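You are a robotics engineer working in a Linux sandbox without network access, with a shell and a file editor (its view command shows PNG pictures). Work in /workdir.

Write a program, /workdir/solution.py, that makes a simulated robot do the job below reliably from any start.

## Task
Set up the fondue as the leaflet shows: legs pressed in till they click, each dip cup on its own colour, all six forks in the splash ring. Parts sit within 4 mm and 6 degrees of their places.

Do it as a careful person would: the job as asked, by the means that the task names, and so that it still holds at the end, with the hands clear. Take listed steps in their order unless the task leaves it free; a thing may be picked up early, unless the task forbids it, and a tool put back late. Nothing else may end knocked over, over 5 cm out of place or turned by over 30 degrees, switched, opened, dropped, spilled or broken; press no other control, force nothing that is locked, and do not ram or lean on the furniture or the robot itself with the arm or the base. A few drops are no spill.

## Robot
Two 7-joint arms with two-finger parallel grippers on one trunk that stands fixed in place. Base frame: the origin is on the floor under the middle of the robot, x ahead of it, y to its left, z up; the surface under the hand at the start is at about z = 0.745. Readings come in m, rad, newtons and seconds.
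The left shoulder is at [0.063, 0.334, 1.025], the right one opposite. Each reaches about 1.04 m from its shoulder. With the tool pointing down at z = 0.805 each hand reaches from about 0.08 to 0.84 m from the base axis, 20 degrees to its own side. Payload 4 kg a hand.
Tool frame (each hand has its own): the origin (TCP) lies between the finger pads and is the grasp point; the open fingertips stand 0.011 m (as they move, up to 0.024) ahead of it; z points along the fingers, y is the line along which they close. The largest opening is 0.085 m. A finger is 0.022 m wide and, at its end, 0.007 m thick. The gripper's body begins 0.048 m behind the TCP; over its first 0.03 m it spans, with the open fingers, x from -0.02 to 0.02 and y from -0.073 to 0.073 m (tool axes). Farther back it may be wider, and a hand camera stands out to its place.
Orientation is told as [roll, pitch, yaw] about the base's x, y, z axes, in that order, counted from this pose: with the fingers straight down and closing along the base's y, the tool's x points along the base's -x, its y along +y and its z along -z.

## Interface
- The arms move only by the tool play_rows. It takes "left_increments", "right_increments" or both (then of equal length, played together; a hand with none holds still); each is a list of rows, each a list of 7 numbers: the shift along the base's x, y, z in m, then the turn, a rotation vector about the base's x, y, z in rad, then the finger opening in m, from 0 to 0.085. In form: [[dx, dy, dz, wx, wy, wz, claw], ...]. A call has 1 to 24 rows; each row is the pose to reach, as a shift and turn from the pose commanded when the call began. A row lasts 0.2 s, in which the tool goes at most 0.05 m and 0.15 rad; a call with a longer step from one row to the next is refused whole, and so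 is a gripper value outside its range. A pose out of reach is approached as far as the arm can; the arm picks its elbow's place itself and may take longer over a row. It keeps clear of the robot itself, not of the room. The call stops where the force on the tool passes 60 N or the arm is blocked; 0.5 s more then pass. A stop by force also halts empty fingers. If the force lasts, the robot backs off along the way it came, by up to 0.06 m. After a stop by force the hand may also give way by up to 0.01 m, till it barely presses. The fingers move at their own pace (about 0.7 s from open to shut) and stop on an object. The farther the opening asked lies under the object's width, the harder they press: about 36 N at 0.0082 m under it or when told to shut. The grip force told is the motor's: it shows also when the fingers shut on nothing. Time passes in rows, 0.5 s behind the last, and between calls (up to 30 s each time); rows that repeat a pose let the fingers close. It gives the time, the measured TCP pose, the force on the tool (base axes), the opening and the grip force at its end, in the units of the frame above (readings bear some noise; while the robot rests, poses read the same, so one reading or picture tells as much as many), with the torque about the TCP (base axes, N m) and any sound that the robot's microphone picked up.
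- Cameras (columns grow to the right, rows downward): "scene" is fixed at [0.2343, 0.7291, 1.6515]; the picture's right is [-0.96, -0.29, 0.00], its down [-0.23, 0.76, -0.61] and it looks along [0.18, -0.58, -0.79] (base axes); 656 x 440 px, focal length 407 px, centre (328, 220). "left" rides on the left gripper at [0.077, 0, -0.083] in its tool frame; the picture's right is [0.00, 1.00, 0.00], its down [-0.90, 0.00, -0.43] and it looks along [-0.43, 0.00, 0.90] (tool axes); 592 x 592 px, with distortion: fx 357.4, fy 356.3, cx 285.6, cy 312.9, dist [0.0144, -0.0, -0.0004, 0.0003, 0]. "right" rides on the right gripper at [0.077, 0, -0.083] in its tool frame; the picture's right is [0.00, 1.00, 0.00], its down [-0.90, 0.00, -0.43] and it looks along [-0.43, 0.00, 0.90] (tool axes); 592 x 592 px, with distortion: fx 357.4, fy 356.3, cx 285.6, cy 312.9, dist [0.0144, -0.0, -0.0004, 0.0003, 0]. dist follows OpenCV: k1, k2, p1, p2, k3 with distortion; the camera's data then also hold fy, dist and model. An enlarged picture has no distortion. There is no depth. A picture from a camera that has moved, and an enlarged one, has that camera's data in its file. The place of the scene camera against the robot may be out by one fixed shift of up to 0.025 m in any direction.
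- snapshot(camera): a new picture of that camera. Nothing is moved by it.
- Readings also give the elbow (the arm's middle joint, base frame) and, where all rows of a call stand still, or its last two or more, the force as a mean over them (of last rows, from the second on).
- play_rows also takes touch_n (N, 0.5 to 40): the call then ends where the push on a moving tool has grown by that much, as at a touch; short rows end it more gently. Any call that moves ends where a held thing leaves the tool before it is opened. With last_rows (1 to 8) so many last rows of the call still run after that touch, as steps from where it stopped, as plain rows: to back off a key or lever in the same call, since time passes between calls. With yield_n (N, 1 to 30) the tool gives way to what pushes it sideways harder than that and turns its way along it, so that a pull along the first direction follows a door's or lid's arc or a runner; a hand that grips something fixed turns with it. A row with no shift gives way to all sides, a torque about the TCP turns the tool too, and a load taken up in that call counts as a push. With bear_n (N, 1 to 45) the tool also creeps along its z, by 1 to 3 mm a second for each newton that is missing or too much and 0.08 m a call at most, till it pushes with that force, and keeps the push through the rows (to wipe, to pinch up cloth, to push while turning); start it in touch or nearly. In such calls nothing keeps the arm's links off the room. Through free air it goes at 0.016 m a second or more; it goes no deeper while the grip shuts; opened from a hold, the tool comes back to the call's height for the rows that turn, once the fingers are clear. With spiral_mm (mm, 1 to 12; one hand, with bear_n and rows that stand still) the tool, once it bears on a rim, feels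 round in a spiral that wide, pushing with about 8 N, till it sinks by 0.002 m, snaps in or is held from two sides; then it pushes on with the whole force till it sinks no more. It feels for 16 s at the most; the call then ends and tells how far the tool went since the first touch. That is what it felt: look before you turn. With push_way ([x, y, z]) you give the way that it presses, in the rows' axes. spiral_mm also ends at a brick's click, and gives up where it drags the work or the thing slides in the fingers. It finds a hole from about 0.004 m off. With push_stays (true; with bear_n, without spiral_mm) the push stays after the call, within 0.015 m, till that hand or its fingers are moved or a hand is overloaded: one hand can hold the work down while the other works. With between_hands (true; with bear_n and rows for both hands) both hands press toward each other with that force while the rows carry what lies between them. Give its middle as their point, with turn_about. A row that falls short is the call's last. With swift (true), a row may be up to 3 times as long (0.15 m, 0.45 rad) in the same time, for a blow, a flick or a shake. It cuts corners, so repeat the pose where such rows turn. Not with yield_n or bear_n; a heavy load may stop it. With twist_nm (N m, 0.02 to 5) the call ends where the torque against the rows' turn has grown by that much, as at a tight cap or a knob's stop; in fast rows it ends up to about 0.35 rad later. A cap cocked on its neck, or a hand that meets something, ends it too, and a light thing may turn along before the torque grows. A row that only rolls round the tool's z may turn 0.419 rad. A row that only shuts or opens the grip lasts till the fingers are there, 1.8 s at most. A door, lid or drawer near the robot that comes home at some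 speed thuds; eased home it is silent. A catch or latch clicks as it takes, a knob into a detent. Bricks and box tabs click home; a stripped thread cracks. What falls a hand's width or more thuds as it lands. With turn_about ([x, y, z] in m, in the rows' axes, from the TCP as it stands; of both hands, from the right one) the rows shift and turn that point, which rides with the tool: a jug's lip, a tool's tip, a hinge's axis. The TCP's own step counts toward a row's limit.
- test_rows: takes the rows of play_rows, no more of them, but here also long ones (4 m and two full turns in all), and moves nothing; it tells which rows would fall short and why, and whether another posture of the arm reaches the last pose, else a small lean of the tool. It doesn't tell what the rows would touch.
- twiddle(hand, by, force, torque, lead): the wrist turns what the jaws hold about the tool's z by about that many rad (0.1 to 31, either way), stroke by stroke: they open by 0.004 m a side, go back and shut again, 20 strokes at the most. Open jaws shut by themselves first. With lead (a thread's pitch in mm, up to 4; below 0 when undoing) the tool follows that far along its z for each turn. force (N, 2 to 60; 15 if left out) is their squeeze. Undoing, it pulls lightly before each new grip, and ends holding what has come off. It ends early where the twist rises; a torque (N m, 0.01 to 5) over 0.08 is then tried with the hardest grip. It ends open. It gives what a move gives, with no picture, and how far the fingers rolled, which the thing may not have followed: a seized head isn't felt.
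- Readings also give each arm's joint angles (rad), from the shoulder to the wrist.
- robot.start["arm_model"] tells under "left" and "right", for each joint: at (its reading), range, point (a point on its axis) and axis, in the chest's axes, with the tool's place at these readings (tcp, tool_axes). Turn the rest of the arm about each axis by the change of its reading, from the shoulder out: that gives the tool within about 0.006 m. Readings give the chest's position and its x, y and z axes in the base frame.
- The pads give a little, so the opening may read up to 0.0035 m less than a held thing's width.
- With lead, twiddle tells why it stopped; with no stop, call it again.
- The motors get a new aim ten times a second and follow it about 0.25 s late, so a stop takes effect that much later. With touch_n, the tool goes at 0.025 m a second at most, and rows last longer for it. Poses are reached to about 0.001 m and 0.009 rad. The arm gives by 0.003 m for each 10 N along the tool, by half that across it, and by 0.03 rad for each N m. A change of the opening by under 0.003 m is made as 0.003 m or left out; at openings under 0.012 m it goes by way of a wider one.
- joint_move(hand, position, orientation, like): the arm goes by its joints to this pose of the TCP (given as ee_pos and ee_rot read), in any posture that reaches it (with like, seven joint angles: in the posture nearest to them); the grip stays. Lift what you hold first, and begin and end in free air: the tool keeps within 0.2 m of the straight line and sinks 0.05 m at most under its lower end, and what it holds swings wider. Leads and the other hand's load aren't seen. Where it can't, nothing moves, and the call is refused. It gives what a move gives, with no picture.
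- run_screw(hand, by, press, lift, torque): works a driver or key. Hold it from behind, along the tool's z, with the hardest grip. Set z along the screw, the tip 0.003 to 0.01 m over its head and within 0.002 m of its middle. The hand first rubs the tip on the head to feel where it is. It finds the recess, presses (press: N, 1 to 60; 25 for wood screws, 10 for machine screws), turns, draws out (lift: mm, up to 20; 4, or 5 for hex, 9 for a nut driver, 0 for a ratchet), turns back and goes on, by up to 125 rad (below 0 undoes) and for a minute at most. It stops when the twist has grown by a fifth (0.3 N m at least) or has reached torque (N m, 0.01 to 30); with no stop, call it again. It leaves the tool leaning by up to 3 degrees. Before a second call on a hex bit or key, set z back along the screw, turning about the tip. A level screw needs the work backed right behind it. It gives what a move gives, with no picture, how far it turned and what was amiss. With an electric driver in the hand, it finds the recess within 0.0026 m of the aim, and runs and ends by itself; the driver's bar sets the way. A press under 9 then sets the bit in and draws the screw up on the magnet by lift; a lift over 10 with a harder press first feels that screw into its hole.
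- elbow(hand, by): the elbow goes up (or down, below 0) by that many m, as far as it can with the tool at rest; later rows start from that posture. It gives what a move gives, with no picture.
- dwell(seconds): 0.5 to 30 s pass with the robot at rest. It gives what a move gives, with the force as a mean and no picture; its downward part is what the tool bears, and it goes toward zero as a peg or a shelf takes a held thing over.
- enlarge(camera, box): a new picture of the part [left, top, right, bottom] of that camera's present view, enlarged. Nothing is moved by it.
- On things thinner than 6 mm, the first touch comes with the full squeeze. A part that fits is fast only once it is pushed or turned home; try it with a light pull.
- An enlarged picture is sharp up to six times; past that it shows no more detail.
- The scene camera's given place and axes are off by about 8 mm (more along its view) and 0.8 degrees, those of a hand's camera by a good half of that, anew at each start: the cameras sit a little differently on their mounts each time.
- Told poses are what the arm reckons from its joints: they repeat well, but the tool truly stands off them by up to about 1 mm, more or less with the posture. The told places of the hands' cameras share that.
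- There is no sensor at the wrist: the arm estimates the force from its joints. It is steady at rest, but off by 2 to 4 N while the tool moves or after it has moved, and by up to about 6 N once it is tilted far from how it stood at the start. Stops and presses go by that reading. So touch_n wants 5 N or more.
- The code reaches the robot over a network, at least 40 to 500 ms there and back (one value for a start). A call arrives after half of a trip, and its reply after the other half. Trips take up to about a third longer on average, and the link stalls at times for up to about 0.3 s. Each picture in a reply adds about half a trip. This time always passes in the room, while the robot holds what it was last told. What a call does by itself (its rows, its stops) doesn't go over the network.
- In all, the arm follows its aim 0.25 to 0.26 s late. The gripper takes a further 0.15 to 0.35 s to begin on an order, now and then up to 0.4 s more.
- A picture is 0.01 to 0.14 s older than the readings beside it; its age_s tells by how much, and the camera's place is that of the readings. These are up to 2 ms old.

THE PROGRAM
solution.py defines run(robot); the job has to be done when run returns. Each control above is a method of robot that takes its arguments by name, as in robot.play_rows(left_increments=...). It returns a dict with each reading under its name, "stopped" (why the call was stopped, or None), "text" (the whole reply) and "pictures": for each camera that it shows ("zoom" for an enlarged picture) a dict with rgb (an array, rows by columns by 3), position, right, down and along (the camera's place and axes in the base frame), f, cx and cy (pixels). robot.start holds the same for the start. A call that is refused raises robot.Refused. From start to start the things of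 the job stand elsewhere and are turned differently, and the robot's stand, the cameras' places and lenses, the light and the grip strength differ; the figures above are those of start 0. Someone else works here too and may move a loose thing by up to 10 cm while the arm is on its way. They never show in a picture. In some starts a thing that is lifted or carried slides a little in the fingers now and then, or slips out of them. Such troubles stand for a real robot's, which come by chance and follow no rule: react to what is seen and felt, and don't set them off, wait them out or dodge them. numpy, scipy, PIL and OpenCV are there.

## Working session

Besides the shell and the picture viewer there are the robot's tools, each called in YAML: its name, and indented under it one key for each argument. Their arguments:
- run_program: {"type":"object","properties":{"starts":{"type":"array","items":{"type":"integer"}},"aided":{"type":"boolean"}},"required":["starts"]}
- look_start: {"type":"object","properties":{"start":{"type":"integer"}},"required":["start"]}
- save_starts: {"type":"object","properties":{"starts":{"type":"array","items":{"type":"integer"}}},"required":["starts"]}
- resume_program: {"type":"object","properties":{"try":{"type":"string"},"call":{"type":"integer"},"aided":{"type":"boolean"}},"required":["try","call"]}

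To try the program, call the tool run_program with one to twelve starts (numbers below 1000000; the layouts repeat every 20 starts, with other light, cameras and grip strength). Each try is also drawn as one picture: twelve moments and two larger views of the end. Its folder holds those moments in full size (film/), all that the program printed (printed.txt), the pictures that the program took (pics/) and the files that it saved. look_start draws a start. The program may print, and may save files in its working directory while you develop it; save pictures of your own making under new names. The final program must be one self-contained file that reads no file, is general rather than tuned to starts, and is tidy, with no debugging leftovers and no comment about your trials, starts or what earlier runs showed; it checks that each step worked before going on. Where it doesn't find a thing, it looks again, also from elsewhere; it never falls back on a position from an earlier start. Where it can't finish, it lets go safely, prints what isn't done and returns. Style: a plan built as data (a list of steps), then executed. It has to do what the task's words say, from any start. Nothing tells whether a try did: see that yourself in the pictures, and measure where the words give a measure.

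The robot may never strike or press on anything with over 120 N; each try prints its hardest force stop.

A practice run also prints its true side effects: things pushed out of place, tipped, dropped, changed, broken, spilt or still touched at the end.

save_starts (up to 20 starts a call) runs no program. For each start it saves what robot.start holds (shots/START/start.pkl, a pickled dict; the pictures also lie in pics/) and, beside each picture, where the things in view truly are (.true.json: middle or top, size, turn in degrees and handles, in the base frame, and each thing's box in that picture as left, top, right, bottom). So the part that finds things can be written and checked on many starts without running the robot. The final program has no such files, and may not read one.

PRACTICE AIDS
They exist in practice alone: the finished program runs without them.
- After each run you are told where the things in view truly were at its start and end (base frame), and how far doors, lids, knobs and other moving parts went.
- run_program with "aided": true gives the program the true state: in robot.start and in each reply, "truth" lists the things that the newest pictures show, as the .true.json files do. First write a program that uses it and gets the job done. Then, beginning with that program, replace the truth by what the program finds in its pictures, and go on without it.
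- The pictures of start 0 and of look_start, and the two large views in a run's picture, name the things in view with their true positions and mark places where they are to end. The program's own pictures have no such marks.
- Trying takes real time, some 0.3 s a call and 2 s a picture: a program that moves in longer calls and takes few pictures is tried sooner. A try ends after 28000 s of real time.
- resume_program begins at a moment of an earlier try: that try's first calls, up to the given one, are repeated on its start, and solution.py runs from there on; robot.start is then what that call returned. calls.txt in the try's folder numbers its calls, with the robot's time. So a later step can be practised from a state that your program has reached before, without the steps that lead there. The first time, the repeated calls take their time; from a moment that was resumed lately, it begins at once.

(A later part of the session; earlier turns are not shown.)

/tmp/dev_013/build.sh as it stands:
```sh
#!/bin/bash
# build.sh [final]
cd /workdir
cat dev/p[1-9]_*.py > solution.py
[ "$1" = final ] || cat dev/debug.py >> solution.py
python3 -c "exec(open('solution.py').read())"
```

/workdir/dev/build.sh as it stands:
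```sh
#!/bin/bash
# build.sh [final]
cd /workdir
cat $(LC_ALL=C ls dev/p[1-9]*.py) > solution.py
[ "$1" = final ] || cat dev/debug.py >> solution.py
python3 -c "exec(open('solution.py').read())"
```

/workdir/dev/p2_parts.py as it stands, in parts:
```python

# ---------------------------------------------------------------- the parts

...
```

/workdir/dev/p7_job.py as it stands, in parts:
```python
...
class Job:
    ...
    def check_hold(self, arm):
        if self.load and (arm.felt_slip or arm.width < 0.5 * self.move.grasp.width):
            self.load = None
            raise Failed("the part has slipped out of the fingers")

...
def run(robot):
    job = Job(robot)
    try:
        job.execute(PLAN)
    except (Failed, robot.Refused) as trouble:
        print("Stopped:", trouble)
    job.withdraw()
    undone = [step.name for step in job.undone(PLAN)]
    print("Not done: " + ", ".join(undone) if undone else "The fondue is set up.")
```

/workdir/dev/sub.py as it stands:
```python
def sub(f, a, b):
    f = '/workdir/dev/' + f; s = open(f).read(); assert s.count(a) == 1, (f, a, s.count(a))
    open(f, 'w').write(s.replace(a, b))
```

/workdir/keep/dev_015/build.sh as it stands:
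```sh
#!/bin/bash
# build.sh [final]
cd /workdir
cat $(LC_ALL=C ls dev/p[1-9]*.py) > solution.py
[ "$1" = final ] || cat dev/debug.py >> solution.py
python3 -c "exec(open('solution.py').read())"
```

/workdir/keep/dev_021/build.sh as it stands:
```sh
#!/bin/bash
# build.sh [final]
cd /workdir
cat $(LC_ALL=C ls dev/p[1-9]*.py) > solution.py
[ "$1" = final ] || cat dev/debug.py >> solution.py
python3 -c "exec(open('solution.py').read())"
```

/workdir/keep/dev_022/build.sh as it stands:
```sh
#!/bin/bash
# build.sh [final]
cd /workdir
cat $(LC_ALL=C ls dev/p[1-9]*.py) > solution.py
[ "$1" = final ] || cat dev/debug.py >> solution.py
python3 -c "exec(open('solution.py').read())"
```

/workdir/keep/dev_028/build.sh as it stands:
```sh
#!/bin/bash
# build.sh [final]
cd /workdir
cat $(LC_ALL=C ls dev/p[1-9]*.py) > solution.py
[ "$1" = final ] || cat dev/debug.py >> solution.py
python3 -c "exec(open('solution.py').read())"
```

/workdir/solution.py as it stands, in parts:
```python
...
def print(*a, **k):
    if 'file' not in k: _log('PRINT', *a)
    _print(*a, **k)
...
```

```bash
cd /workdir; for f in runs/01[3-9]*/printed.txt runs/02*/printed.txt; do n=$(grep -c . $f); if [ $n -gt 1 ]; then echo "$(echo $f | cut -d/ -f2): $(sed 's/the part has slipped out of the fingers/SLIP/; s/the part //; s/The fondue is set up./OK/' $f | uniq -c | sed 's/^ *1 //; s/^ *//' | tr '\n' ';' | cut -c1-260)"; fi; done; cat dev/slips.py
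```

```text
013_start0: yellow dip cup: is not in the fingers;5 yellow dip cup: was not found;Stopped: gave up on the yellow dip cup;Not done: yellow dip cup, green dip cup, pot ring, pot, splash ring, fork 1, fork 2, fork 3, fork 4, fork 5, fork 6;
013_start2: pot ring: does not sit right;fork 4: is not in the fingers;OK;
013_start4: pot: the arm was stopped on its way;2 pot: was not found;OK;
013_start5: burner cup: is not where it was;pot: does not sit right;OK;
013_start6: burner cup: the arm was stopped on its way;OK;
013_start7: yellow dip cup: the fingers did not close on the part;pot: does not sit right;white dip cup: it has left its seat;white dip cup: no grasp reaches the part;yellow dip cup: it has left its seat;white dip cup: it has left its seat;fork 1: it has left its seat;for
013_start8: flame regulator: the fingers did not close on the part;fork 5: is not in the fingers;fork 4: it has left its seat;5 fork 4: was not found;Stopped: gave up on the fork 4;Not done: fork 4;
015_start14: burner cup: SLIP;leg 1: SLIP;9 blue dip cup: was not found;Stopped: gave up on the blue dip cup;Not done: blue dip cup, yellow dip cup, green dip cup, pot ring, pot, splash ring, fork 1, fork 2, fork 3, fork 4, fork 5, fork 6;
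015_start15: burner cup: SLIP;flame regulator: SLIP;leg 2: SLIP;2 leg 3: SLIP;yellow dip cup: SLIP;2 yellow dip cup: was not found;yellow dip cup: the fingers did not close on the part;fork 5: SLIP;OK;
015_start16: burner cup: SLIP;flame regulator: SLIP;leg 1: SLIP;leg 2: SLIP;green dip cup: the fingers did not close on the part;pot ring: SLIP;pot: SLIP;splash ring: SLIP;fork 1: SLIP;fork 2: SLIP;fork 5: SLIP;OK;
015_start17: flame regulator: SLIP;flame regulator: does not sit right;leg 1: SLIP;9 leg 3: no grasp reaches the part;Stopped: gave up on the leg 3;Not done: leg 3, white dip cup, blue dip cup, yellow dip cup, green dip cup, pot ring, pot, splash ring, fork 1, fork 2, fork
015_start18: burner cup: SLIP;leg 2: SLIP;leg 2: the arm was stopped on its way;leg 3: SLIP;white dip cup: SLIP;2 white dip cup: was not found;green dip cup: SLIP;pot: SLIP;splash ring: SLIP;splash ring: is not where it was;fork 1: SLIP;fork 3: SLIP;fork 5: SLIP;OK;
015_start19: burner cup: SLIP;leg 1: SLIP;leg 3: SLIP;white dip cup: SLIP;white dip cup: the fingers met something on the way down;blue dip cup: SLIP;green dip cup: SLIP;splash ring: SLIP;fork 6: SLIP;OK;
016_start21: fork 1: is not where it was;OK;
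016_start23: flame regulator: SLIP;pot ring: is not where it was;fork 6: SLIP;OK;
016_start24: fork 2: SLIP;OK;
017_start1: leg 3: SLIP;Not done: burner cup, flame regulator, white dip cup, blue dip cup, yellow dip cup, green dip cup, pot ring, pot, splash ring, fork 1, fork 2, fork 3, fork 4, fork 5, fork 6;
017_start4: leg 3: SLIP;Not done: burner cup, flame regulator, white dip cup, blue dip cup, yellow dip cup, green dip cup, pot ring, pot, splash ring, fork 1, fork 2, fork 3, fork 4, fork 5, fork 6;
017_start7: leg 3: SLIP;Not done: burner cup, flame regulator, white dip cup, blue dip cup, yellow dip cup, green dip cup, pot ring, pot, splash ring, fork 1, fork 2, fork 3, fork 4, fork 5, fork 6;
019_start28: burner cup: SLIP;burner cup: is not where it was;OK;
019_start29: burner cup: SLIP;green dip cup: is not where it was;OK;
019_start34: leg 2: SLIP;blue dip cup: is not where it was;OK;
019_start35: pot: the fingers met something on the way down;OK;
020_start40: yellow dip cup: SLIP;splash ring: does not sit right;OK;
020_start42: burner cup: is not where it was;OK;
020_start43: white dip cup: is not where it was;OK;
021_start0: flame regulator: SLIP;flame regulator: the hand cannot get near enough to look;leg 2: SLIP;leg 3: SLIP;blue dip cup: SLIP;green dip cup: SLIP;fork 1: SLIP;OK;
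021_start12: burner cup: SLIP;leg 3: SLIP;leg 3: no grasp reaches the part;leg 3: the fingers did not close on the part;blue dip cup: SLIP;pot ring: the fingers did not close on the part;fork 6: SLIP;5 fork 6: no grasp reaches the part;fork 6: the fingers did not close on 
021_start14: 2 flame regulator: SLIP;leg 1: SLIP;leg 2: SLIP;pot ring: SLIP;pot: SLIP;2 splash ring: SLIP;fork 4: SLIP;fork 5: SLIP;fork 6: SLIP;OK;
021_start17: leg 3: SLIP;white dip cup: is not where it was;pot ring: SLIP;pot: SLIP;fork 1: SLIP;fork 3: SLIP;fork 4: SLIP;fork 6: SLIP;OK;
021_start2: 3 burner cup: SLIP;pot ring: SLIP;pot ring: does not go into its seat;splash ring: SLIP;fork 3: SLIP;fork 5: SLIP;OK;
021_start5: burner cup: SLIP;leg 3: SLIP;green dip cup: SLIP;pot: SLIP;splash ring: SLIP;fork 1: SLIP;fork 2: SLIP;fork 4: SLIP;fork 6: was not found;fork 6: SLIP;OK;
021_start8: burner cup: SLIP;flame regulator: SLIP;leg 1: SLIP;leg 2: SLIP;leg 3: SLIP;yellow dip cup: SLIP;pot ring: SLIP;fork 3: SLIP;fork 5: SLIP;OK;
022_start1: fork 1: SLIP;fork 2: SLIP;fork 3: SLIP;fork 4: SLIP;fork 5: SLIP;fork 6: SLIP;OK;
022_start12: burner cup: is not where it was;fork 1: SLIP;fork 2: SLIP;fork 3: SLIP;fork 4: SLIP;fork 5: SLIP;9 fork 6: no grasp reaches the part;GAVE UP gave up on the fork 6;OK;
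022_start13: 2 splash ring: the arm was stopped on its way;fork 1: SLIP;fork 2: SLIP;fork 3: SLIP;fork 4: SLIP;fork 4: does not sit right;fork 4: does not go into its seat;fork 5: SLIP;fork 6: SLIP;fork 6: the fingers met something on the way down;OK;
022_start16: burner cup: the fingers did not close on the part;leg 2: SLIP;fork 1: SLIP;fork 2: SLIP;fork 3: SLIP;fork 4: SLIP;fork 5: SLIP;2 fork 6: no grasp reaches the part;fork 6: was not found;6 fork 6: no grasp reaches the part;GAVE UP gave up on the fork 6;OK;
022_start3: burner cup: the fingers did not close on the part;fork 1: SLIP;fork 2: SLIP;fork 3: SLIP;fork 4: SLIP;fork 5: SLIP;8 fork 5: the fingers met something on the way down;GAVE UP gave up on the fork 5;fork 6: the fingers met something on the way down;OK;
022_start4: 2 fork 1: SLIP;fork 2: SLIP;fork 2: does not go into its seat;fork 3: was not found;fork 3: SLIP;fork 4: the fingers did not close on the part;2 fork 4: no grasp reaches the part;fork 4: the fingers met something on the way down;2 fork 4: no grasp reaches the 
022_start7: fork 1: SLIP;fork 2: SLIP;fork 3: SLIP;fork 3: does not go into its seat;7 fork 3: no grasp reaches the part;GAVE UP gave up on the fork 3;9 fork 4: no grasp reaches the part;GAVE UP gave up on the fork 4;9 fork 5: no grasp reaches the part;GAVE UP gave up on 
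022_start9: fork 1: SLIP;fork 2: SLIP;fork 3: SLIP;fork 4: SLIP;fork 5: SLIP;fork 6: SLIP;OK;
026_start3: 5 fork 5: there is no free way for the hand;Stopped: gave up on the fork 5;Not done: fork 5, fork 6;
028_start45: yellow dip cup: the fingers did not close on the part;OK;
028_start46: pot: does not go into its seat;splash ring: SLIP;splash ring: was not found;splash ring: the fingers did not close on the part;splash ring: was not found;2 splash ring: the fingers did not close on the part;3 splash ring: was not found;Stopped: gave up on the 
028_start49: pot ring: the fingers did not close on the part;OK;
028_start51: burner cup: is not where it was;OK;
029_start54: flame regulator: SLIP;OK;

# ================================================================ development: forced slips
_SLIP = {'at': None, 'seen': set(), 'rng': None}
_CHANCE = {BURNER: .5, REGULATOR: .5, LEG: .5, CUP: .3, POT_RING: .5, POT: .4, SPLASH_RING: .5, FORK: .35}
_take = Job.take
def _take2(s, move):
    if _SLIP['rng'] is None: _SLIP['rng'] = np.random.default_rng(int(abs(s.arms[0].robot.start['left_ee_pos'][0]) * 1e6) + _SEED)
    rng = _SLIP['rng']; n = len(s.room.placed)
    _SLIP['at'] = None
    _SLIP['arm'] = n not in _SLIP['seen'] and rng.random() < _CHANCE[move.thing.kind]
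    _SLIP['seen'].add(n)
    return _take(s, move)
Job.take = _take2
_getattr = _Robot.__getattr__
def _slipping(s, name):
    f = _getattr(s, name)
    if name not in ('play_rows', 'joint_move'): return f
    def g(**kw):
        job = _J[0]
        if job.load and _SLIP.get('arm'):
            _SLIP['arm'] = False; _SLIP['at'] = job.readings['time'] + _SLIP['rng'].uniform(1, 4.5)
        if not job.load or _SLIP['at'] is None: return f(**kw)
        arm = job.busy; key = arm.name + '_increments'; left = _SLIP['at'] - job.readings['time'] - .6
        if name == 'joint_move':
            way = unit(np.array(kw['position']) - arm.aim[:3, 3]); n = int(np.clip(left / .2, 0, 5)) + 3
            rows = [[*(way * .025 * (i + 1)), 0, 0, 0, 0.] for i in range(n)]; first = n - 3
        else:
            rows = kw[key]; first = int(max(0, left / .2))
            if first >= len(rows) + 2 or 'touch_n' in kw: return f(**kw)
            rows = [list(r) for r in rows + [rows[-1]] * 5][:max(len(rows), first + 3)][:24]
        for r in rows[first:]: r[6] = arm.width + .004
        _SLIP['at'] = None; _log('FORCED SLIP', name, first, len(rows))
        _getattr(s, 'play_rows')(**{key: np.array(rows).tolist()})
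        return _getattr(s, 'play_rows')(**{key: [[0, 0, 0, 0, 0, 0, 0.]]})
    return g
_Robot.__getattr__ = _slipping
_acc = Job.accomplish
def _acc2(s, step):
    try: _acc(s, step)
    except Failed as e:
        if step.kind not in (CUP, FORK): raise
        print('GAVE UP', e); s.room.placed[step.name] = Thing(step.kind, s.room.free_seats(step)[0], step.colour)
Job.accomplish = _acc2
Job.review = lambda s, plan: s.look_over()
```

```bash
cd /workdir; python3 - <<'E'
import sys; sys.path.insert(0,'dev')
from sub import sub
sub('p7_job.py','''    except (Failed, robot.Refused) as trouble:
''','''    except Exception as trouble:
''')
E
sed -i 's/^def run(robot):\n    job/X/' dev/p7_job.py; tail -14 dev/p7_job.py; python3 -m pyflakes --version 2>/dev/null; dev/build.sh final; python3 - <<'E'
import ast,re
s=open('/workdir/solution.py').read(); t=ast.parse(s)
names=set()
for n in ast.walk(t):
    if isinstance(n,(ast.FunctionDef,ast.ClassDef)): names.add(n.name)
for n in t.body:
    if isinstance(n,ast.Assign):
        for x in ast.walk(n.targets[0]):
            if isinstance(x,ast.Name): names.add(x.id)
    if isinstance(n,(ast.Import,ast.ImportFrom)):
        for a in n.names: names.add(a.asname or a.name)
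print([n for n in names if len(re.findall(r'\b'+n+r'\b',s))<2])
print(len(s.split('\n')), max(map(len,s.split('\n'))), re.findall(r'open\(|pickle|truth|start \d|trial',s))
E
```

```text
                self.rest()
            except Failed:
                self.busy.move(raised(self.busy.aim, 0.15))


def run(robot):
    job = Job(robot)
    try:
        job.execute(PLAN)
    except Exception as trouble:
        print("Stopped:", trouble)
    job.withdraw()
    undone = [step.name for step in job.undone(PLAN)]
    print("Not done: " + ", ".join(undone) if undone else "The fondue is set up.")
['run']
1771 120 ['open(', 'open(']
```

```bash
cd /workdir; dev/build.sh; df -h /workdir | tail -1
```

```text
/dev/vda        252G  8.5G   73G  11% /
```

run_program:
  starts: [60,61,62,63,64,65,66,67,68,69,70,71]

```text
start 60: the program ran to its end; ended at 670 s after 375 calls; force stops 0; side effects: none; picture: runs/030_start60/film.png
truly, at the start (base frame, m): fondue board middle [0.397, 0.009, 0.755], turned -93.0 degrees; burner cup middle [0.266, 0.283, 0.762], turned -99.0 degrees; flame regulator middle [0.391, 0.237, 0.756], turned 18.0 degrees; pot ring middle [0.327, 0.408, 0.751], turned 1.0 degrees; fondue pot middle [0.339, -0.243, 0.787], turned 1.0 degrees; splash ring middle [0.581, 0.489, 0.756], turned 43.0 degrees; fondue fork middle [0.523, -0.234, 0.842], turned -83.0 degrees; fondue fork middle [0.528, -0.278, 0.842], turned -83.0 degrees; fondue fork middle [0.533, -0.323, 0.842], turned -83.0 degrees; fondue fork middle [0.573, -0.228, 0.842], turned -83.0 degrees; fondue fork middle [0.578, -0.273, 0.842], turned -83.0 degrees; fondue fork middle [0.583, -0.317, 0.842], turned -83.0 degrees; green dip cup middle [0.594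, -0.032, 0.765], turned -90.0 degrees; yellow dip cup middle [0.583, 0.052, 0.765], turned -106.0 degrees; blue dip cup middle [0.579, 0.154, 0.765], turned -67.0 degrees; white dip cup middle [0.557, -0.135, 0.765], turned 106.0 degrees
truly, at the end (base frame, m): fondue board middle [0.397, 0.009, 0.755], turned -93.0 degrees; burner cup middle [0.397, 0.008, 0.77], turned -132.0 degrees; flame regulator middle [0.398, 0.009, 0.79], turned -3.0 degrees; pot ring middle [0.41, 0.009, 0.827], turned -93.0 degrees; fondue pot middle [0.409, -0.029, 0.869], turned -74.0 degrees; splash ring middle [0.397, 0.009, 0.916], turned -33.0 degrees; fondue fork middle [0.358, 0.035, 0.928], turned -17.0 degrees; fondue fork middle [0.436, -0.015, 0.928], turned -32.0 degrees; fondue fork middle [0.357, -0.011, 0.928], turned -86.0 degrees; fondue fork middle [0.394, -0.036, 0.928], turned 34.0 degrees; green dip cup middle [0.353, 0.134, 0.773], turned -78.0 degrees; yellow dip cup middle [0.34, -0.11, 0.773], turned -123.0 degrees; blue dip cup middle [0.453, 0.129, 0.773], turned -100.0 degrees; white dip cup middle [0.441, -0.115, 0.773], turned 129.0 degrees; stand leg middle [0.473, 0.005, 0.793], turned -118.0 degrees; stand leg middle [0.363, 0.077, 0.793], turned -118.0 degrees
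white dip cup: the part is not where it was
The fondue is set up.

start 61: the program ran to its end; ended at 589 s after 351 calls; force stops 0; side effects: none; picture: runs/030_start61/film.png
truly, at the start (base frame, m): fondue board middle [0.378, 0.148, 0.755], turned -92.0 degrees; burner cup middle [0.25, 0.394, 0.762], turned -174.0 degrees; flame regulator middle [0.377, 0.392, 0.756], turned -8.0 degrees; pot ring middle [0.355, 0.604, 0.751], turned 110.0 degrees; fondue pot middle [0.354, -0.185, 0.787], turned -108.0 degrees; splash ring middle [0.597, 0.547, 0.756], turned -2.0 degrees; fondue fork middle [0.492, -0.147, 0.842], turned -88.0 degrees; fondue fork middle [0.493, -0.192, 0.842], turned -88.0 degrees; fondue fork middle [0.495, -0.237, 0.842], turned -88.0 degrees; fondue fork middle [0.541, -0.145, 0.842], turned -88.0 degrees; fondue fork middle [0.543, -0.19, 0.842], turned -88.0 degrees; fondue fork middle [0.545, -0.235, 0.842], turned -88.0 degrees; green dip cup middle [0.618, 0.167, 0.765], turned 35.0 degrees; yellow dip cup middle [0.638, 0.074, 0.765], turned 0.0 degrees; blue dip cup middle [0.474, 0.399, 0.765], turned 82.0 degrees; white dip cup middle [0.541, 0.046, 0.765], turned -77.0 degrees
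truly, at the end (base frame, m): fondue board middle [0.378, 0.148, 0.755], turned -92.0 degrees; pot ring middle [0.372, 0.158, 0.827], turned 29.0 degrees; fondue pot middle [0.391, 0.109, 0.869], turned -71.0 degrees; splash ring middle [0.378, 0.148, 0.916], turned -31.0 degrees; fondue fork middle [0.378, 0.194, 0.928], turned 1.0 degrees; fondue fork middle [0.418, 0.17, 0.928], turned -44.0 degrees; fondue fork middle [0.338, 0.125, 0.928], turned -134.0 degrees; fondue fork middle [0.339, 0.172, 0.928], turned -14.0 degrees; fondue fork middle [0.418, 0.124, 0.928], turned -59.0 degrees; fondue fork middle [0.377, 0.102, 0.928], turned 31.0 degrees; green dip cup middle [0.331, 0.271, 0.773], turned 34.0 degrees; yellow dip cup middle [0.325, 0.027, 0.773], turned -77.0 degrees; blue dip cup middle [0.431, 0.268, 0.773], turned 65.0 degrees; white dip cup middle [0.425, 0.024, 0.773], turned -79.0 degrees; stand leg middle [0.342, 0.215, 0.793], turned -148.0 degrees; stand leg middle [0.338, 0.083, 0.793], turned -164.0 degrees
The fondue is set up.

start 62: the program ran to its end; ended at 681 s after 388 calls; force stops 0; side effects: none; picture: runs/030_start62/film.png
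truly, at the start (base frame, m): fondue board middle [0.481, 0.089, 0.755], turned -90.0 degrees; burner cup middle [0.349, 0.319, 0.762], turned 26.0 degrees; flame regulator middle [0.462, 0.344, 0.756], turned -93.0 degrees; pot ring middle [0.43, 0.468, 0.751], turned 177.0 degrees; fondue pot middle [0.397, -0.257, 0.787], turned -72.0 degrees; splash ring middle [0.665, 0.473, 0.756], turned 21.0 degrees; fondue fork middle [0.551, -0.165, 0.842], turned -88.0 degrees; fondue fork middle [0.553, -0.21, 0.842], turned -88.0 degrees; fondue fork middle [0.555, -0.255, 0.842], turned -88.0 degrees; fondue fork middle [0.601, -0.163, 0.842], turned -88.0 degrees; fondue fork middle [0.603, -0.208, 0.842], turned -88.0 degrees; fondue fork middle [0.604, -0.253, 0.842], turned -88.0 degrees; green dip cup middle [0.658, -0.02, 0.765], turned 151.0 degrees; yellow dip cup middle [0.671, 0.095, 0.765], turned 71.0 degrees; blue dip cup middle [0.651, 0.183, 0.765], turned -123.0 degrees; white dip cup middle [0.68, -0.151, 0.765], turned -153.0 degrees
truly, at the end (base frame, m): fondue board middle [0.481, 0.089, 0.755], turned -90.0 degrees; pot ring middle [0.474, 0.078, 0.827], turned 150.0 degrees; fondue pot middle [0.495, 0.052, 0.869], turned -69.0 degrees; splash ring middle [0.481, 0.089, 0.916], turned 31.0 degrees; fondue fork middle [0.48, 0.134, 0.928], turned -27.0 degrees; fondue fork middle [0.52, 0.112, 0.928], turned -42.0 degrees; fondue fork middle [0.441, 0.066, 0.928], turned -117.0 degrees; fondue fork middle [0.44, 0.112, 0.928], turned -12.0 degrees; fondue fork middle [0.521, 0.066, 0.928], turned -72.0 degrees; fondue fork middle [0.481, 0.043, 0.928], turned 33.0 degrees; green dip cup middle [0.43, 0.21, 0.773], turned 167.0 degrees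; yellow dip cup middle [0.432, -0.034, 0.773], turned 87.0 degrees; blue dip cup middle [0.529, 0.212, 0.773], turned -168.0 degrees; white dip cup middle [0.533, -0.032, 0.773], turned -3.0 degrees; stand leg middle [0.442, 0.155, 0.793], turned -102.0 degrees; fork stand middle [0.577, -0.209, 0.791], turned -88.0 degrees
flame regulator: the fingers did not close on the part
The fondue is set up.

start 63: the program ran to its end; ended at 642 s after 379 calls; force stops 0; side effects: none; picture: runs/030_start63/film.png
truly, at the start (base frame, m): fondue board middle [0.444, 0.078, 0.755], turned -87.0 degrees; burner cup middle [0.323, 0.3, 0.762], turned -92.0 degrees; flame regulator middle [0.418, 0.319, 0.756], turned -163.0 degrees; pot ring middle [0.362, 0.532, 0.751], turned -176.0 degrees; fondue pot middle [0.394, -0.297, 0.787], turned -117.0 degrees; splash ring middle [0.549, 0.448, 0.756], turned 0.0 degrees; fondue fork middle [0.544, -0.183, 0.842], turned -93.0 degrees; fondue fork middle [0.541, -0.228, 0.842], turned -93.0 degrees; fondue fork middle [0.539, -0.273, 0.842], turned -93.0 degrees; fondue fork middle [0.594, -0.186, 0.842], turned -93.0 degrees; fondue fork middle [0.591, -0.231, 0.842], turned -93.0 degrees; fondue fork middle [0.589, -0.276, 0.842], turned -93.0 degrees; green dip cup middle [0.639, 0.025, 0.765], turned 48.0 degrees; yellow dip cup middle [0.654, -0.08, 0.765], turned -59.0 degrees; blue dip cup middle [0.631, 0.184, 0.765], turned -33.0 degrees; white dip cup middle [0.686, -0.257, 0.765], turned -173.0 degrees
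truly, at the end (base frame, m): fondue board middle [0.444, 0.078, 0.755], turned -87.0 degrees; pot ring middle [0.439, 0.066, 0.827], turned 153.0 degrees; fondue pot middle [0.461, 0.042, 0.869], turned -66.0 degrees; splash ring middle [0.445, 0.078, 0.916], turned -27.0 degrees; fondue fork middle [0.406, 0.053, 0.928], turned -90.0 degrees; fondue fork middle [0.447, 0.032, 0.928], turned 16.0 degrees; fondue fork middle [0.404, 0.099, 0.928], turned 0.0 degrees; fondue fork middle [0.485, 0.057, 0.928], turned -15.0 degrees; green dip cup middle [0.388, 0.196, 0.773], turned 69.0 degrees; yellow dip cup middle [0.401, -0.047, 0.773], turned -85.0 degrees; blue dip cup middle [0.487, 0.202, 0.773], turned -29.0 degrees; white dip cup middle [0.501, -0.042, 0.773], turned -5.0 degrees; stand leg middle [0.52, 0.082, 0.793], turned -112.0 degrees; stand leg middle [0.403, 0.141, 0.793], turned -112.0 degrees; fork stand middle [0.566, -0.23, 0.791], turned -93.0 degrees
yellow dip cup: the fingers met something on the way down
The fondue is set up.

start 64: the program ran to its end; ended at 751 s after 388 calls; force stops 0; side effects: none; picture: runs/030_start64/film.png
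truly, at the start (base frame, m): fondue board middle [0.459, 0.1, 0.755], turned -86.0 degrees; burner cup middle [0.354, 0.406, 0.762], turned 37.0 degrees; flame regulator middle [0.451, 0.325, 0.756], turned -122.0 degrees; pot ring middle [0.362, 0.566, 0.751], turned -5.0 degrees; fondue pot middle [0.378, -0.335, 0.787], turned -78.0 degrees; splash ring middle [0.58, 0.478, 0.756], turned 49.0 degrees; fondue fork middle [0.518, -0.181, 0.842], turned -93.0 degrees; fondue fork middle [0.516, -0.225, 0.842], turned -93.0 degrees; fondue fork middle [0.514, -0.27, 0.842], turned -93.0 degrees; fondue fork middle [0.568, -0.183, 0.842], turned -93.0 degrees; fondue fork middle [0.566, -0.228, 0.842], turned -93.0 degrees; fondue fork middle [0.564, -0.273, 0.842], turned -93.0 degrees; green dip cup middle [0.294, 0.059, 0.765], turned 25.0 degrees; yellow dip cup middle [0.615, 0.157, 0.765], turned -88.0 degrees; blue dip cup middle [0.654, -0.064, 0.765], turned -163.0 degrees; white dip cup middle [0.657, -0.227, 0.765], turned -62.0 degrees
truly, at the end (base frame, m): fondue board middle [0.46, 0.099, 0.755], turned -86.0 degrees; burner cup middle [0.46, 0.099, 0.77], turned -5.0 degrees; pot ring middle [0.473, 0.1, 0.827], turned -86.0 degrees; fondue pot middle [0.477, 0.063, 0.869], turned -66.0 degrees; splash ring middle [0.46, 0.099, 0.916], turned 34.0 degrees; fondue fork middle [0.419, 0.119, 0.928], turned 1.0 degrees; fondue fork middle [0.421, 0.073, 0.928], turned -119.0 degrees; fondue fork middle [0.501, 0.078, 0.928], turned -72.0 degrees; fondue fork middle [0.463, 0.053, 0.928], turned 30.0 degrees; green dip cup middle [0.401, 0.217, 0.773], turned 62.0 degrees; yellow dip cup middle [0.419, -0.026, 0.773], turned -55.0 degrees;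 blue dip cup middle [0.501, 0.225, 0.773], turned -160.0 degrees; white dip cup middle [0.519, -0.019, 0.773], turned 107.0 degrees; stand leg middle [0.535, 0.105, 0.793], turned -121.0 degrees; stand leg middle [0.417, 0.163, 0.793], turned -107.0 degrees; stand leg middle [0.426, 0.031, 0.793], turned -122.0 degrees
pot ring: the part has slipped out of the fingers
The fondue is set up.

start 65: the program ran to its end; ended at 716 s after 412 calls; force stops 0; side effects: none; picture: runs/030_start65/film.png
truly, at the start (base frame, m): fondue board middle [0.397, 0.142, 0.755], turned -85.0 degrees; burner cup middle [0.262, 0.421, 0.762], turned -7.0 degrees; flame regulator middle [0.363, 0.364, 0.756], turned -22.0 degrees; pot ring middle [0.346, 0.591, 0.751], turned -127.0 degrees; fondue pot middle [0.339, -0.213, 0.787], turned -78.0 degrees; splash ring middle [0.574, 0.578, 0.756], turned 107.0 degrees; fondue fork middle [0.585, -0.042, 0.842], turned -89.0 degrees; fondue fork middle [0.585, -0.087, 0.842], turned -89.0 degrees; fondue fork middle [0.586, -0.132, 0.842], turned -89.0 degrees; fondue fork middle [0.635, -0.041, 0.842], turned -89.0 degrees; fondue fork middle [0.635, -0.086, 0.842], turned -89.0 degrees; fondue fork middle [0.636, -0.131, 0.842], turned -89.0 degrees; green dip cup middle [0.585, 0.269, 0.765], turned -175.0 degrees; yellow dip cup middle [0.573, 0.15, 0.765], turned -178.0 degrees; blue dip cup middle [0.635, 0.363, 0.765], turned -118.0 degrees; white dip cup middle [0.618, -0.229, 0.765], turned -112.0 degrees
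truly, at the end (base frame, m): fondue board middle [0.397, 0.142, 0.755], turned -85.0 degrees; pot ring middle [0.392, 0.13, 0.827], turned 155.0 degrees; fondue pot middle [0.414, 0.106, 0.869], turned -65.0 degrees; splash ring middle [0.397, 0.141, 0.916], turned 95.0 degrees; fondue fork middle [0.355, 0.161, 0.928], turned 35.0 degrees; fondue fork middle [0.359, 0.114, 0.928], turned -99.0 degrees; fondue fork middle [0.435, 0.167, 0.928], turned -9.0 degrees; fondue fork middle [0.393, 0.187, 0.928], turned 179.0 degrees; fondue fork middle [0.438, 0.122, 0.928], turned -84.0 degrees; fondue fork middle [0.4, 0.095, 0.928], turned -40.0 degrees; green dip cup middle [0.336, 0.258, 0.773], turned 175.0 degrees; yellow dip cup middle [0.358, 0.016, 0.773], turned 142.0 degrees; blue dip cup middle [0.436, 0.268, 0.773], turned -130.0 degrees; white dip cup middle [0.458, 0.025, 0.773], turned -77.0 degrees; stand leg middle [0.353, 0.204, 0.793], turned -132.0 degrees; stand leg middle [0.365, 0.073, 0.793], turned -132.0 degrees
blue dip cup: the part has slipped out of the fingers
fork 2: the part has slipped out of the fingers
The fondue is set up.

start 66: the program ran to its end; ended at 676 s after 402 calls; force stops 0; side effects: none; picture: runs/030_start66/film.png
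truly, at the start (base frame, m): fondue board middle [0.371, 0.133, 0.755], turned -81.0 degrees; burner cup middle [0.362, 0.406, 0.762], turned 89.0 degrees; flame regulator middle [0.273, 0.475, 0.756], turned 54.0 degrees; pot ring middle [0.424, 0.572, 0.751], turned 84.0 degrees; fondue pot middle [0.339, -0.153, 0.787], turned 5.0 degrees; splash ring middle [0.661, 0.522, 0.756], turned -134.0 degrees; fondue fork middle [0.49, -0.1, 0.842], turned -90.0 degrees; fondue fork middle [0.49, -0.145, 0.842], turned -90.0 degrees; fondue fork middle [0.49, -0.19, 0.842], turned -90.0 degrees; fondue fork middle [0.54, -0.1, 0.842], turned -90.0 degrees; fondue fork middle [0.54, -0.145, 0.842], turned -90.0 degrees; fondue fork middle [0.54, -0.19, 0.842], turned -90.0 degrees; green dip cup middle [0.605, 0.059, 0.765], turned -97.0 degrees; yellow dip cup middle [0.566, 0.144, 0.765], turned -96.0 degrees; blue dip cup middle [0.602, 0.258, 0.765], turned -60.0 degrees; white dip cup middle [0.64, -0.062, 0.765], turned 122.0 degrees
truly, at the end (base frame, m): fondue board middle [0.371, 0.133, 0.755], turned -81.0 degrees; burner cup middle [0.372, 0.133, 0.77], turned 43.0 degrees; flame regulator middle [0.372, 0.133, 0.79], turned 99.0 degrees; pot ring middle [0.364, 0.143, 0.827], turned 39.0 degrees; fondue pot middle [0.392, 0.099, 0.869], turned -61.0 degrees; splash ring middle [0.371, 0.135, 0.916], turned 160.0 degrees; fondue fork middle [0.363, 0.18, 0.928], turned -21.0 degrees; fondue fork middle [0.407, 0.164, 0.928], turned -50.0 degrees; fondue fork middle [0.335, 0.105, 0.928], turned -99.0 degrees; fondue fork middle [0.328, 0.151, 0.928], turned -43.0 degrees; fondue fork middle [0.414, 0.118, 0.928], turned -51.0 degrees; fondue fork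 middle [0.379, 0.089, 0.928], turned 25.0 degrees; green dip cup middle [0.302, 0.246, 0.773], turned -33.0 degrees; yellow dip cup middle [0.342, 0.004, 0.773], turned -113.0 degrees; blue dip cup middle [0.401, 0.262, 0.773], turned -65.0 degrees; white dip cup middle [0.441, 0.02, 0.773], turned 161.0 degrees
flame regulator: the fingers did not close on the part
The fondue is set up.

start 67: the program ran to its end; ended at 848 s after 470 calls; force stops 0; side effects: none; picture: runs/030_start67/film.png
truly, at the start (base frame, m): fondue board middle [0.482, -0.059, 0.755], turned -94.0 degrees; burner cup middle [0.34, 0.162, 0.762], turned 24.0 degrees; flame regulator middle [0.451, 0.165, 0.756], turned -106.0 degrees; pot ring middle [0.369, 0.329, 0.751], turned -21.0 degrees; fondue pot middle [0.371, -0.379, 0.787], turned -92.0 degrees; splash ring middle [0.637, 0.342, 0.756], turned -71.0 degrees; fondue fork middle [0.495, -0.342, 0.842], turned -85.0 degrees; fondue fork middle [0.499, -0.386, 0.842], turned -85.0 degrees; fondue fork middle [0.502, -0.431, 0.842], turned -85.0 degrees; fondue fork middle [0.545, -0.338, 0.842], turned -85.0 degrees; fondue fork middle [0.549, -0.382, 0.842], turned -85.0 degrees; fondue fork middle [0.552, -0.427, 0.842], turned -85.0 degrees; green dip cup middle [0.674, -0.153, 0.765], turned 142.0 degrees; yellow dip cup middle [0.742, 0.178, 0.765], turned 67.0 degrees; blue dip cup middle [0.678, -0.001, 0.765], turned 158.0 degrees; white dip cup middle [0.664, -0.311, 0.765], turned -151.0 degrees
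truly, at the end (base frame, m): fondue board middle [0.482, -0.059, 0.755], turned -94.0 degrees; pot ring middle [0.496, -0.06, 0.827], turned -94.0 degrees; fondue pot middle [0.494, -0.097, 0.869], turned -73.0 degrees; splash ring middle [0.483, -0.059, 0.916], turned -93.0 degrees; fondue fork middle [0.441, -0.079, 0.928], turned -59.0 degrees; fondue fork middle [0.521, -0.085, 0.928], turned -85.0 degrees; fondue fork middle [0.48, -0.105, 0.928], turned -105.0 degrees; green dip cup middle [0.441, 0.066, 0.773], turned 112.0 degrees; yellow dip cup middle [0.425, -0.177, 0.773], turned 38.0 degrees; blue dip cup middle [0.54, 0.059, 0.773], turned 155.0 degrees; white dip cup middle [0.524, -0.185, 0.773], turned -139.0 degrees; fork stand middle [0.524, -0.384, 0.791], turned -85.0 degrees
burner cup: the part has slipped out of the fingers
flame regulator: the part has slipped out of the fingers
yellow dip cup: the part is not where it was
fork 4: the part has slipped out of the fingers
The fondue is set up.

start 68: the program ran to its end; ended at 653 s after 358 calls; force stops 0; side effects: none; picture: runs/030_start68/film.png
truly, at the start (base frame, m): fondue board middle [0.375, 0.015, 0.755], turned -91.0 degrees; burner cup middle [0.315, 0.254, 0.762], turned 42.0 degrees; flame regulator middle [0.4, 0.26, 0.756], turned -90.0 degrees; pot ring middle [0.335, 0.446, 0.751], turned -112.0 degrees; fondue pot middle [0.342, -0.295, 0.787], turned 174.0 degrees; splash ring middle [0.532, 0.461, 0.756], turned -76.0 degrees; fondue fork middle [0.493, -0.194, 0.842], turned -87.0 degrees; fondue fork middle [0.496, -0.239, 0.842], turned -87.0 degrees; fondue fork middle [0.498, -0.284, 0.842], turned -87.0 degrees; fondue fork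 middle [0.543, -0.191, 0.842], turned -87.0 degrees; fondue fork middle [0.546, -0.236, 0.842], turned -87.0 degrees; fondue fork middle [0.548, -0.281, 0.842], turned -87.0 degrees; green dip cup middle [0.56, -0.032, 0.765], turned 126.0 degrees; yellow dip cup middle [0.565, 0.061, 0.765], turned -104.0 degrees; blue dip cup middle [0.584, 0.167, 0.765], turned -71.0 degrees; white dip cup middle [0.668, -0.239, 0.765], turned 89.0 degrees
truly, at the end (base frame, m): fondue board middle [0.375, 0.015, 0.755], turned -91.0 degrees; burner cup middle [0.375, 0.015, 0.77], turned 11.0 degrees; flame regulator middle [0.375, 0.015, 0.79], turned -121.0 degrees; pot ring middle [0.368, 0.005, 0.827], turned 149.0 degrees; fondue pot middle [0.388, -0.023, 0.869], turned -71.0 degrees; splash ring middle [0.374, 0.015, 0.916], turned -91.0 degrees; fondue fork middle [0.335, 0.038, 0.928], turned -14.0 degrees; fondue fork middle [0.334, -0.007, 0.928], turned -118.0 degrees; fondue fork middle [0.415, 0.036, 0.928], turned -43.0 degrees; fondue fork middle [0.376, 0.06, 0.928], turned -13.0 degrees; fondue fork middle [0.413, -0.01, 0.928], turned -108.0 degrees; fondue fork middle [0.373, -0.032, 0.928], turned -43.0 degrees; green dip cup middle [0.327, 0.138, 0.773], turned 139.0 degrees; yellow dip cup middle [0.322, -0.106, 0.773], turned -105.0 degrees; blue dip cup middle [0.428, 0.135, 0.773], turned -72.0 degrees; white dip cup middle [0.422, -0.109, 0.773], turned 133.0 degrees
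The fondue is set up.

start 69: the program ran to its end; ended at 648 s after 370 calls; force stops 0; side effects: none; picture: runs/030_start69/film.png
truly, at the start (base frame, m): fondue board middle [0.385, 0.073, 0.755], turned 90.0 degrees; burner cup middle [0.333, 0.352, 0.762], turned -39.0 degrees; flame regulator middle [0.481, 0.294, 0.756], turned -101.0 degrees; pot ring middle [0.383, 0.534, 0.751], turned -79.0 degrees; fondue pot middle [0.416, -0.276, 0.787], turned -96.0 degrees; splash ring middle [0.58, 0.456, 0.756], turned -62.0 degrees; fondue fork middle [0.534, -0.182, 0.842], turned -79.0 degrees; fondue fork middle [0.542, -0.226, 0.842], turned -79.0 degrees; fondue fork middle [0.551, -0.27, 0.842], turned -79.0 degrees; fondue fork middle [0.583, -0.173, 0.842], turned -79.0 degrees; fondue fork middle [0.592, -0.217, 0.842], turned -79.0 degrees; fondue fork middle [0.6, -0.261, 0.842], turned -79.0 degrees; green dip cup middle [0.548, 0.03, 0.765], turned -45.0 degrees; yellow dip cup middle [0.649, -0.009, 0.765], turned 3.0 degrees; blue dip cup middle [0.687, -0.111, 0.765], turned 129.0 degrees; white dip cup middle [0.716, -0.208, 0.765], turned 54.0 degrees
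truly, at the end (base frame, m): fondue board middle [0.385, 0.073, 0.755], turned 90.0 degrees; pot ring middle [0.392, 0.061, 0.827], turned -150.0 degrees; fondue pot middle [0.372, 0.11, 0.869], turned 111.0 degrees; splash ring middle [0.385, 0.072, 0.916], turned -90.0 degrees; fondue fork middle [0.385, 0.026, 0.928], turned -5.0 degrees; fondue fork middle [0.425, 0.095, 0.928], turned -20.0 degrees; fondue fork middle [0.386, 0.117, 0.928], turned -1.0 degrees; fondue fork middle [0.425, 0.048, 0.928], turned -109.0 degrees; fondue fork middle [0.345, 0.049, 0.928], turned -65.0 degrees; fondue fork middle [0.346, 0.095, 0.928], turned 11.0 degrees; green dip cup middle [0.436, -0.049, 0.773], turned -90.0 degrees; yellow dip cup middle [0.435, 0.195, 0.773], turned 48.0 degrees; blue dip cup middle [0.336, -0.05, 0.773], turned 159.0 degrees; white dip cup middle [0.335, 0.194, 0.773], turned 132.0 degrees; fork stand middle [0.566, -0.222, 0.791], turned -79.0 degrees
The fondue is set up.

start 70: the program ran to its end; ended at 696 s after 407 calls; force stops 0; side effects: none; picture: runs/030_start70/film.png
truly, at the start (base frame, m): fondue board middle [0.518, -0.027, 0.755], turned -90.0 degrees; burner cup middle [0.393, 0.2, 0.762], turned -18.0 degrees; flame regulator middle [0.722, 0.308, 0.756], turned -175.0 degrees; pot ring middle [0.53, 0.408, 0.751], turned 173.0 degrees; fondue pot middle [0.461, -0.358, 0.787], turned -105.0 degrees; splash ring middle [0.721, 0.433, 0.756], turned 7.0 degrees; fondue fork middle [0.59, -0.25, 0.842], turned -90.0 degrees; fondue fork middle [0.59, -0.295, 0.842], turned -90.0 degrees; fondue fork middle [0.59, -0.34, 0.842], turned -90.0 degrees; fondue fork middle [0.64, -0.25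, 0.842], turned -90.0 degrees; fondue fork middle [0.64, -0.295, 0.842], turned -90.0 degrees; fondue fork middle [0.64, -0.34, 0.842], turned -90.0 degrees; green dip cup middle [0.748, -0.271, 0.765], turned -169.0 degrees; yellow dip cup middle [0.677, 0.036, 0.765], turned -105.0 degrees; blue dip cup middle [0.362, 0.066, 0.765], turned 7.0 degrees; white dip cup middle [0.713, -0.057, 0.765], turned 151.0 degrees
truly, at the end (base frame, m): fondue board middle [0.518, -0.027, 0.755], turned -90.0 degrees; burner cup middle [0.517, -0.028, 0.77], turned -33.0 degrees; flame regulator middle [0.518, -0.028, 0.79], turned 150.0 degrees; pot ring middle [0.512, -0.039, 0.827], turned 150.0 degrees; fondue pot middle [0.53, -0.065, 0.869], turned -72.0 degrees; splash ring middle [0.518, -0.027, 0.916], turned 90.0 degrees; fondue fork middle [0.478, -0.051, 0.928], turned -120.0 degrees; fondue fork middle [0.558, -0.051, 0.928], turned -61.0 degrees; fondue fork middle [0.518, -0.074, 0.928], turned 15.0 degrees; green dip cup middle [0.468, 0.094, 0.773], turned -63.0 degrees; yellow dip cup middle [0.468, -0.149, 0.773], turned -105.0 degrees; blue dip cup middle [0.569, 0.096, 0.773], turned -8.0 degrees; white dip cup middle [0.568, -0.15, 0.773], turned 121.0 degrees; stand leg middle [0.594, -0.027, 0.793], turned -104.0 degrees; stand leg middle [0.48, 0.039, 0.793], turned -104.0 degrees
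splash ring: the part has slipped out of the fingers
splash ring: the part has slipped out of the fingers
The fondue is set up.

start 71: the program ran to its end; ended at 654 s after 361 calls; force stops 0; side effects: none; picture: runs/030_start71/film.png
truly, at the start (base frame, m): fondue board middle [0.47, 0.036, 0.755], turned -91.0 degrees; burner cup middle [0.538, 0.363, 0.762], turned 12.0 degrees; flame regulator middle [0.449, 0.265, 0.756], turned -95.0 degrees; pot ring middle [0.39, 0.397, 0.751], turned -96.0 degrees; fondue pot middle [0.432, -0.319, 0.787], turned -90.0 degrees; splash ring middle [0.632, 0.484, 0.756], turned -177.0 degrees; fondue fork middle [0.574, -0.236, 0.842], turned -79.0 degrees; fondue fork middle [0.583, -0.28, 0.842], turned -79.0 degrees; fondue fork middle [0.592, -0.324, 0.842], turned -79.0 degrees; fondue fork middle [0.623, -0.226, 0.842], turned -79.0 degrees; fondue fork middle [0.632, -0.27, 0.842], turned -79.0 degrees; fondue fork middle [0.641, -0.314, 0.842], turned -79.0 degrees; green dip cup middle [0.615, -0.012, 0.765], turned -90.0 degrees; yellow dip cup middle [0.661, 0.131, 0.765], turned 160.0 degrees; blue dip cup middle [0.703, 0.341, 0.765], turned -53.0 degrees; white dip cup middle [0.67, -0.102, 0.765], turned -121.0 degrees
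truly, at the end (base frame, m): fondue board middle [0.47, 0.035, 0.755], turned -91.0 degrees; pot ring middle [0.483, 0.035, 0.827], turned -91.0 degrees; fondue pot middle [0.483, -0.002, 0.869], turned -71.0 degrees; splash ring middle [0.47, 0.035, 0.916], turned 149.0 degrees; fondue fork middle [0.43, 0.012, 0.928], turned -5.0 degrees; fondue fork middle [0.51, 0.056, 0.928], turned -20.0 degrees; fondue fork middle [0.471, 0.081, 0.928], turned -20.0 degrees; fondue fork middle [0.469, -0.011, 0.928], turned -50.0 degrees; fondue fork middle [0.509, 0.011, 0.928], turned -110.0 degrees; fondue fork middle [0.43, 0.059, 0.928], turned 11.0 degrees; green dip cup middle [0.422, 0.158, 0.773], turned -106.0 degrees; yellow dip cup middle [0.418, -0.086, 0.773], turned -177.0 degrees; blue dip cup middle [0.522, 0.157, 0.773], turned -66.0 degrees; white dip cup middle [0.518, -0.087, 0.773], turned -107.0 degrees; stand leg middle [0.433, 0.102, 0.793], turned -121.0 degrees; stand leg middle [0.431, -0.03, 0.793], turned -121.0 degrees
The fondue is set up.
```

```bash
cd /workdir; for s in 62 66; do grep -v "host\|  load\|let go" runs/030_start$s/log.txt | grep -B6 -A22 'PRINT flame' | grep -v '\. joint\|\. play_ .  ' | cut -c1-170 | head -7; done;  grep -B4 -A24 'PRINT yellow' runs/030_start63/log.txt | grep -v '\. joint\|\. play_ .  ' | cut -c1-170 | head -7
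```

```text
 110.9 c53    locate REGULATOR sure 0.85 d [ 1.3  0.1 -0. ] dyaw 0.0 [463.8 344.1 745. ] yaw -3.3 tilt 0.0 [29]
 110.9 c54      . play_ l {'touch_n': 7} [464.1 343.4 780.6] F [0.0, -0.1, 0.8] w 47.2 q3 -0.024 q7 2.419 
 116.9 c56 PRINT flame regulator: the fingers did not close on the part
 144.1 c75      review REGULATOR  False sure 0.05 off [0. 0. 0.] dyaw 0.0 tilt 0.0 
 144.1 c75      review REGULATOR  False sure 0.25 off [0. 0. 0.] dyaw 0.0 tilt 0.0 
 144.1 c75 STOCK 2.1s 30 37 new: REG(506,394 s0.87) | old: CUPy(671,94 s0.93) CUPb(651,183 s0.91) CUPw(680,-151 s0.87) CUPg(657,-20 s0.81) POT(431,481 s0.81) POT(385,-219
 144.1 c75 STEP flame regulator 0.2s [506.1 393.6 745. ] yaw -2.1 tilt 0.0 left cost 1.0 lean 0->0 w 28 seat [480.5  89.  780. ] yaw -59.6 tilt 0.0
 131.8 c69    locate REGULATOR sure 0.89 d [ 0.  -0.5  0. ] dyaw 0.0 [272.7 474.8 745. ] yaw -6.5 tilt 0.0 [37]
 131.8 c70      . play_ l {'touch_n': 7} [273.2 478.9 781.8] F [-0.7, -0.7, 0.4] w 47.3 q3 -0.052 q7 2.63 
 137.9 c72 PRINT flame regulator: the fingers did not close on the part
 165.7 c91      review REGULATOR  False sure 0.05 off [0. 0. 0.] dyaw 0.0 tilt 0.0 
 165.7 c91      review REGULATOR  False sure 0.26 off [0. 0. 0.] dyaw 0.0 tilt 0.0 
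 165.7 c91 STOCK 2.0s 38 45 new: REG(323,394 s0.77) | old: CUPy(566,144 s0.86) FOR(539,-101 s0.74) FOR(490,-100 s0.76) CUPw(639,-62 s0.91) POT(298,-157 s0.76) CUPb(602,25
 165.7 c91 STEP flame regulator 0.1s [322.8 394.4 745. ] yaw -1.5 tilt 0.0 left cost 1.4 lean 10->10 w 28 seat [370.6 132.6 780. ] yaw 39.3 tilt 0.0
 261.6 c153    locate CUP sure 0.93 d [2.6 2.4 0. ] dyaw -0.0 [656.9 -77.6 745. ] yaw -0.0 tilt 0.0 [50]
 262.5 c155      . play_ r {'touch_n': 7} [656.3 -76.1 799.7] F [1.0, 1.5, 1.7] w 73.6 q3 -0.042 q7 2.201 ["stopped in row 8 (right hand): the force on the tool changed b
 264.9 c155 PRINT yellow dip cup: the fingers met something on the way down
 291.6 c175      review CUP yellow False sure 0.09 off [0. 0. 0.]  tilt 0.0 
 291.6 c175      review CUP yellow False sure 0.19 off [0. 0. 0.]  tilt 0.0 
 291.6 c175 STOCK 1.6s 51 58 new: CUPy(676,-59 s0.86) | old: POT(361,544 s0.80) CUPg(639,24 s0.77) FOR(595,-188 s0.76) FOR(545,-184 s0.70) FOR(590,-277 s0.88) POT(413,-26
 291.6 c175 STEP yellow dip cup 0.1s [676.5 -59.2 745. ] yaw -0.0 tilt 0.0 left cost 1.3 lean 10->10 w 53 seat [401.6 -47.3 753. ] yaw -26.7 tilt 0.0
```

```bash
cd /workdir; rm -rf keep/dev_030; cp -r dev keep/dev_030; dev/build.sh final; grep -c "development\|_log" solution.py; tail -12 solution.py; md5sum solution.py
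```

```text
0
                self.busy.move(raised(self.busy.aim, 0.15))


def run(robot):
    job = Job(robot)
    try:
        job.execute(PLAN)
    except Exception as trouble:
        print("Stopped:", trouble)
    job.withdraw()
    undone = [step.name for step in job.undone(PLAN)]
    print("Not done: " + ", ".join(undone) if undone else "The fondue is set up.")
842991412786883eb1439b2967de797a  solution.py
```

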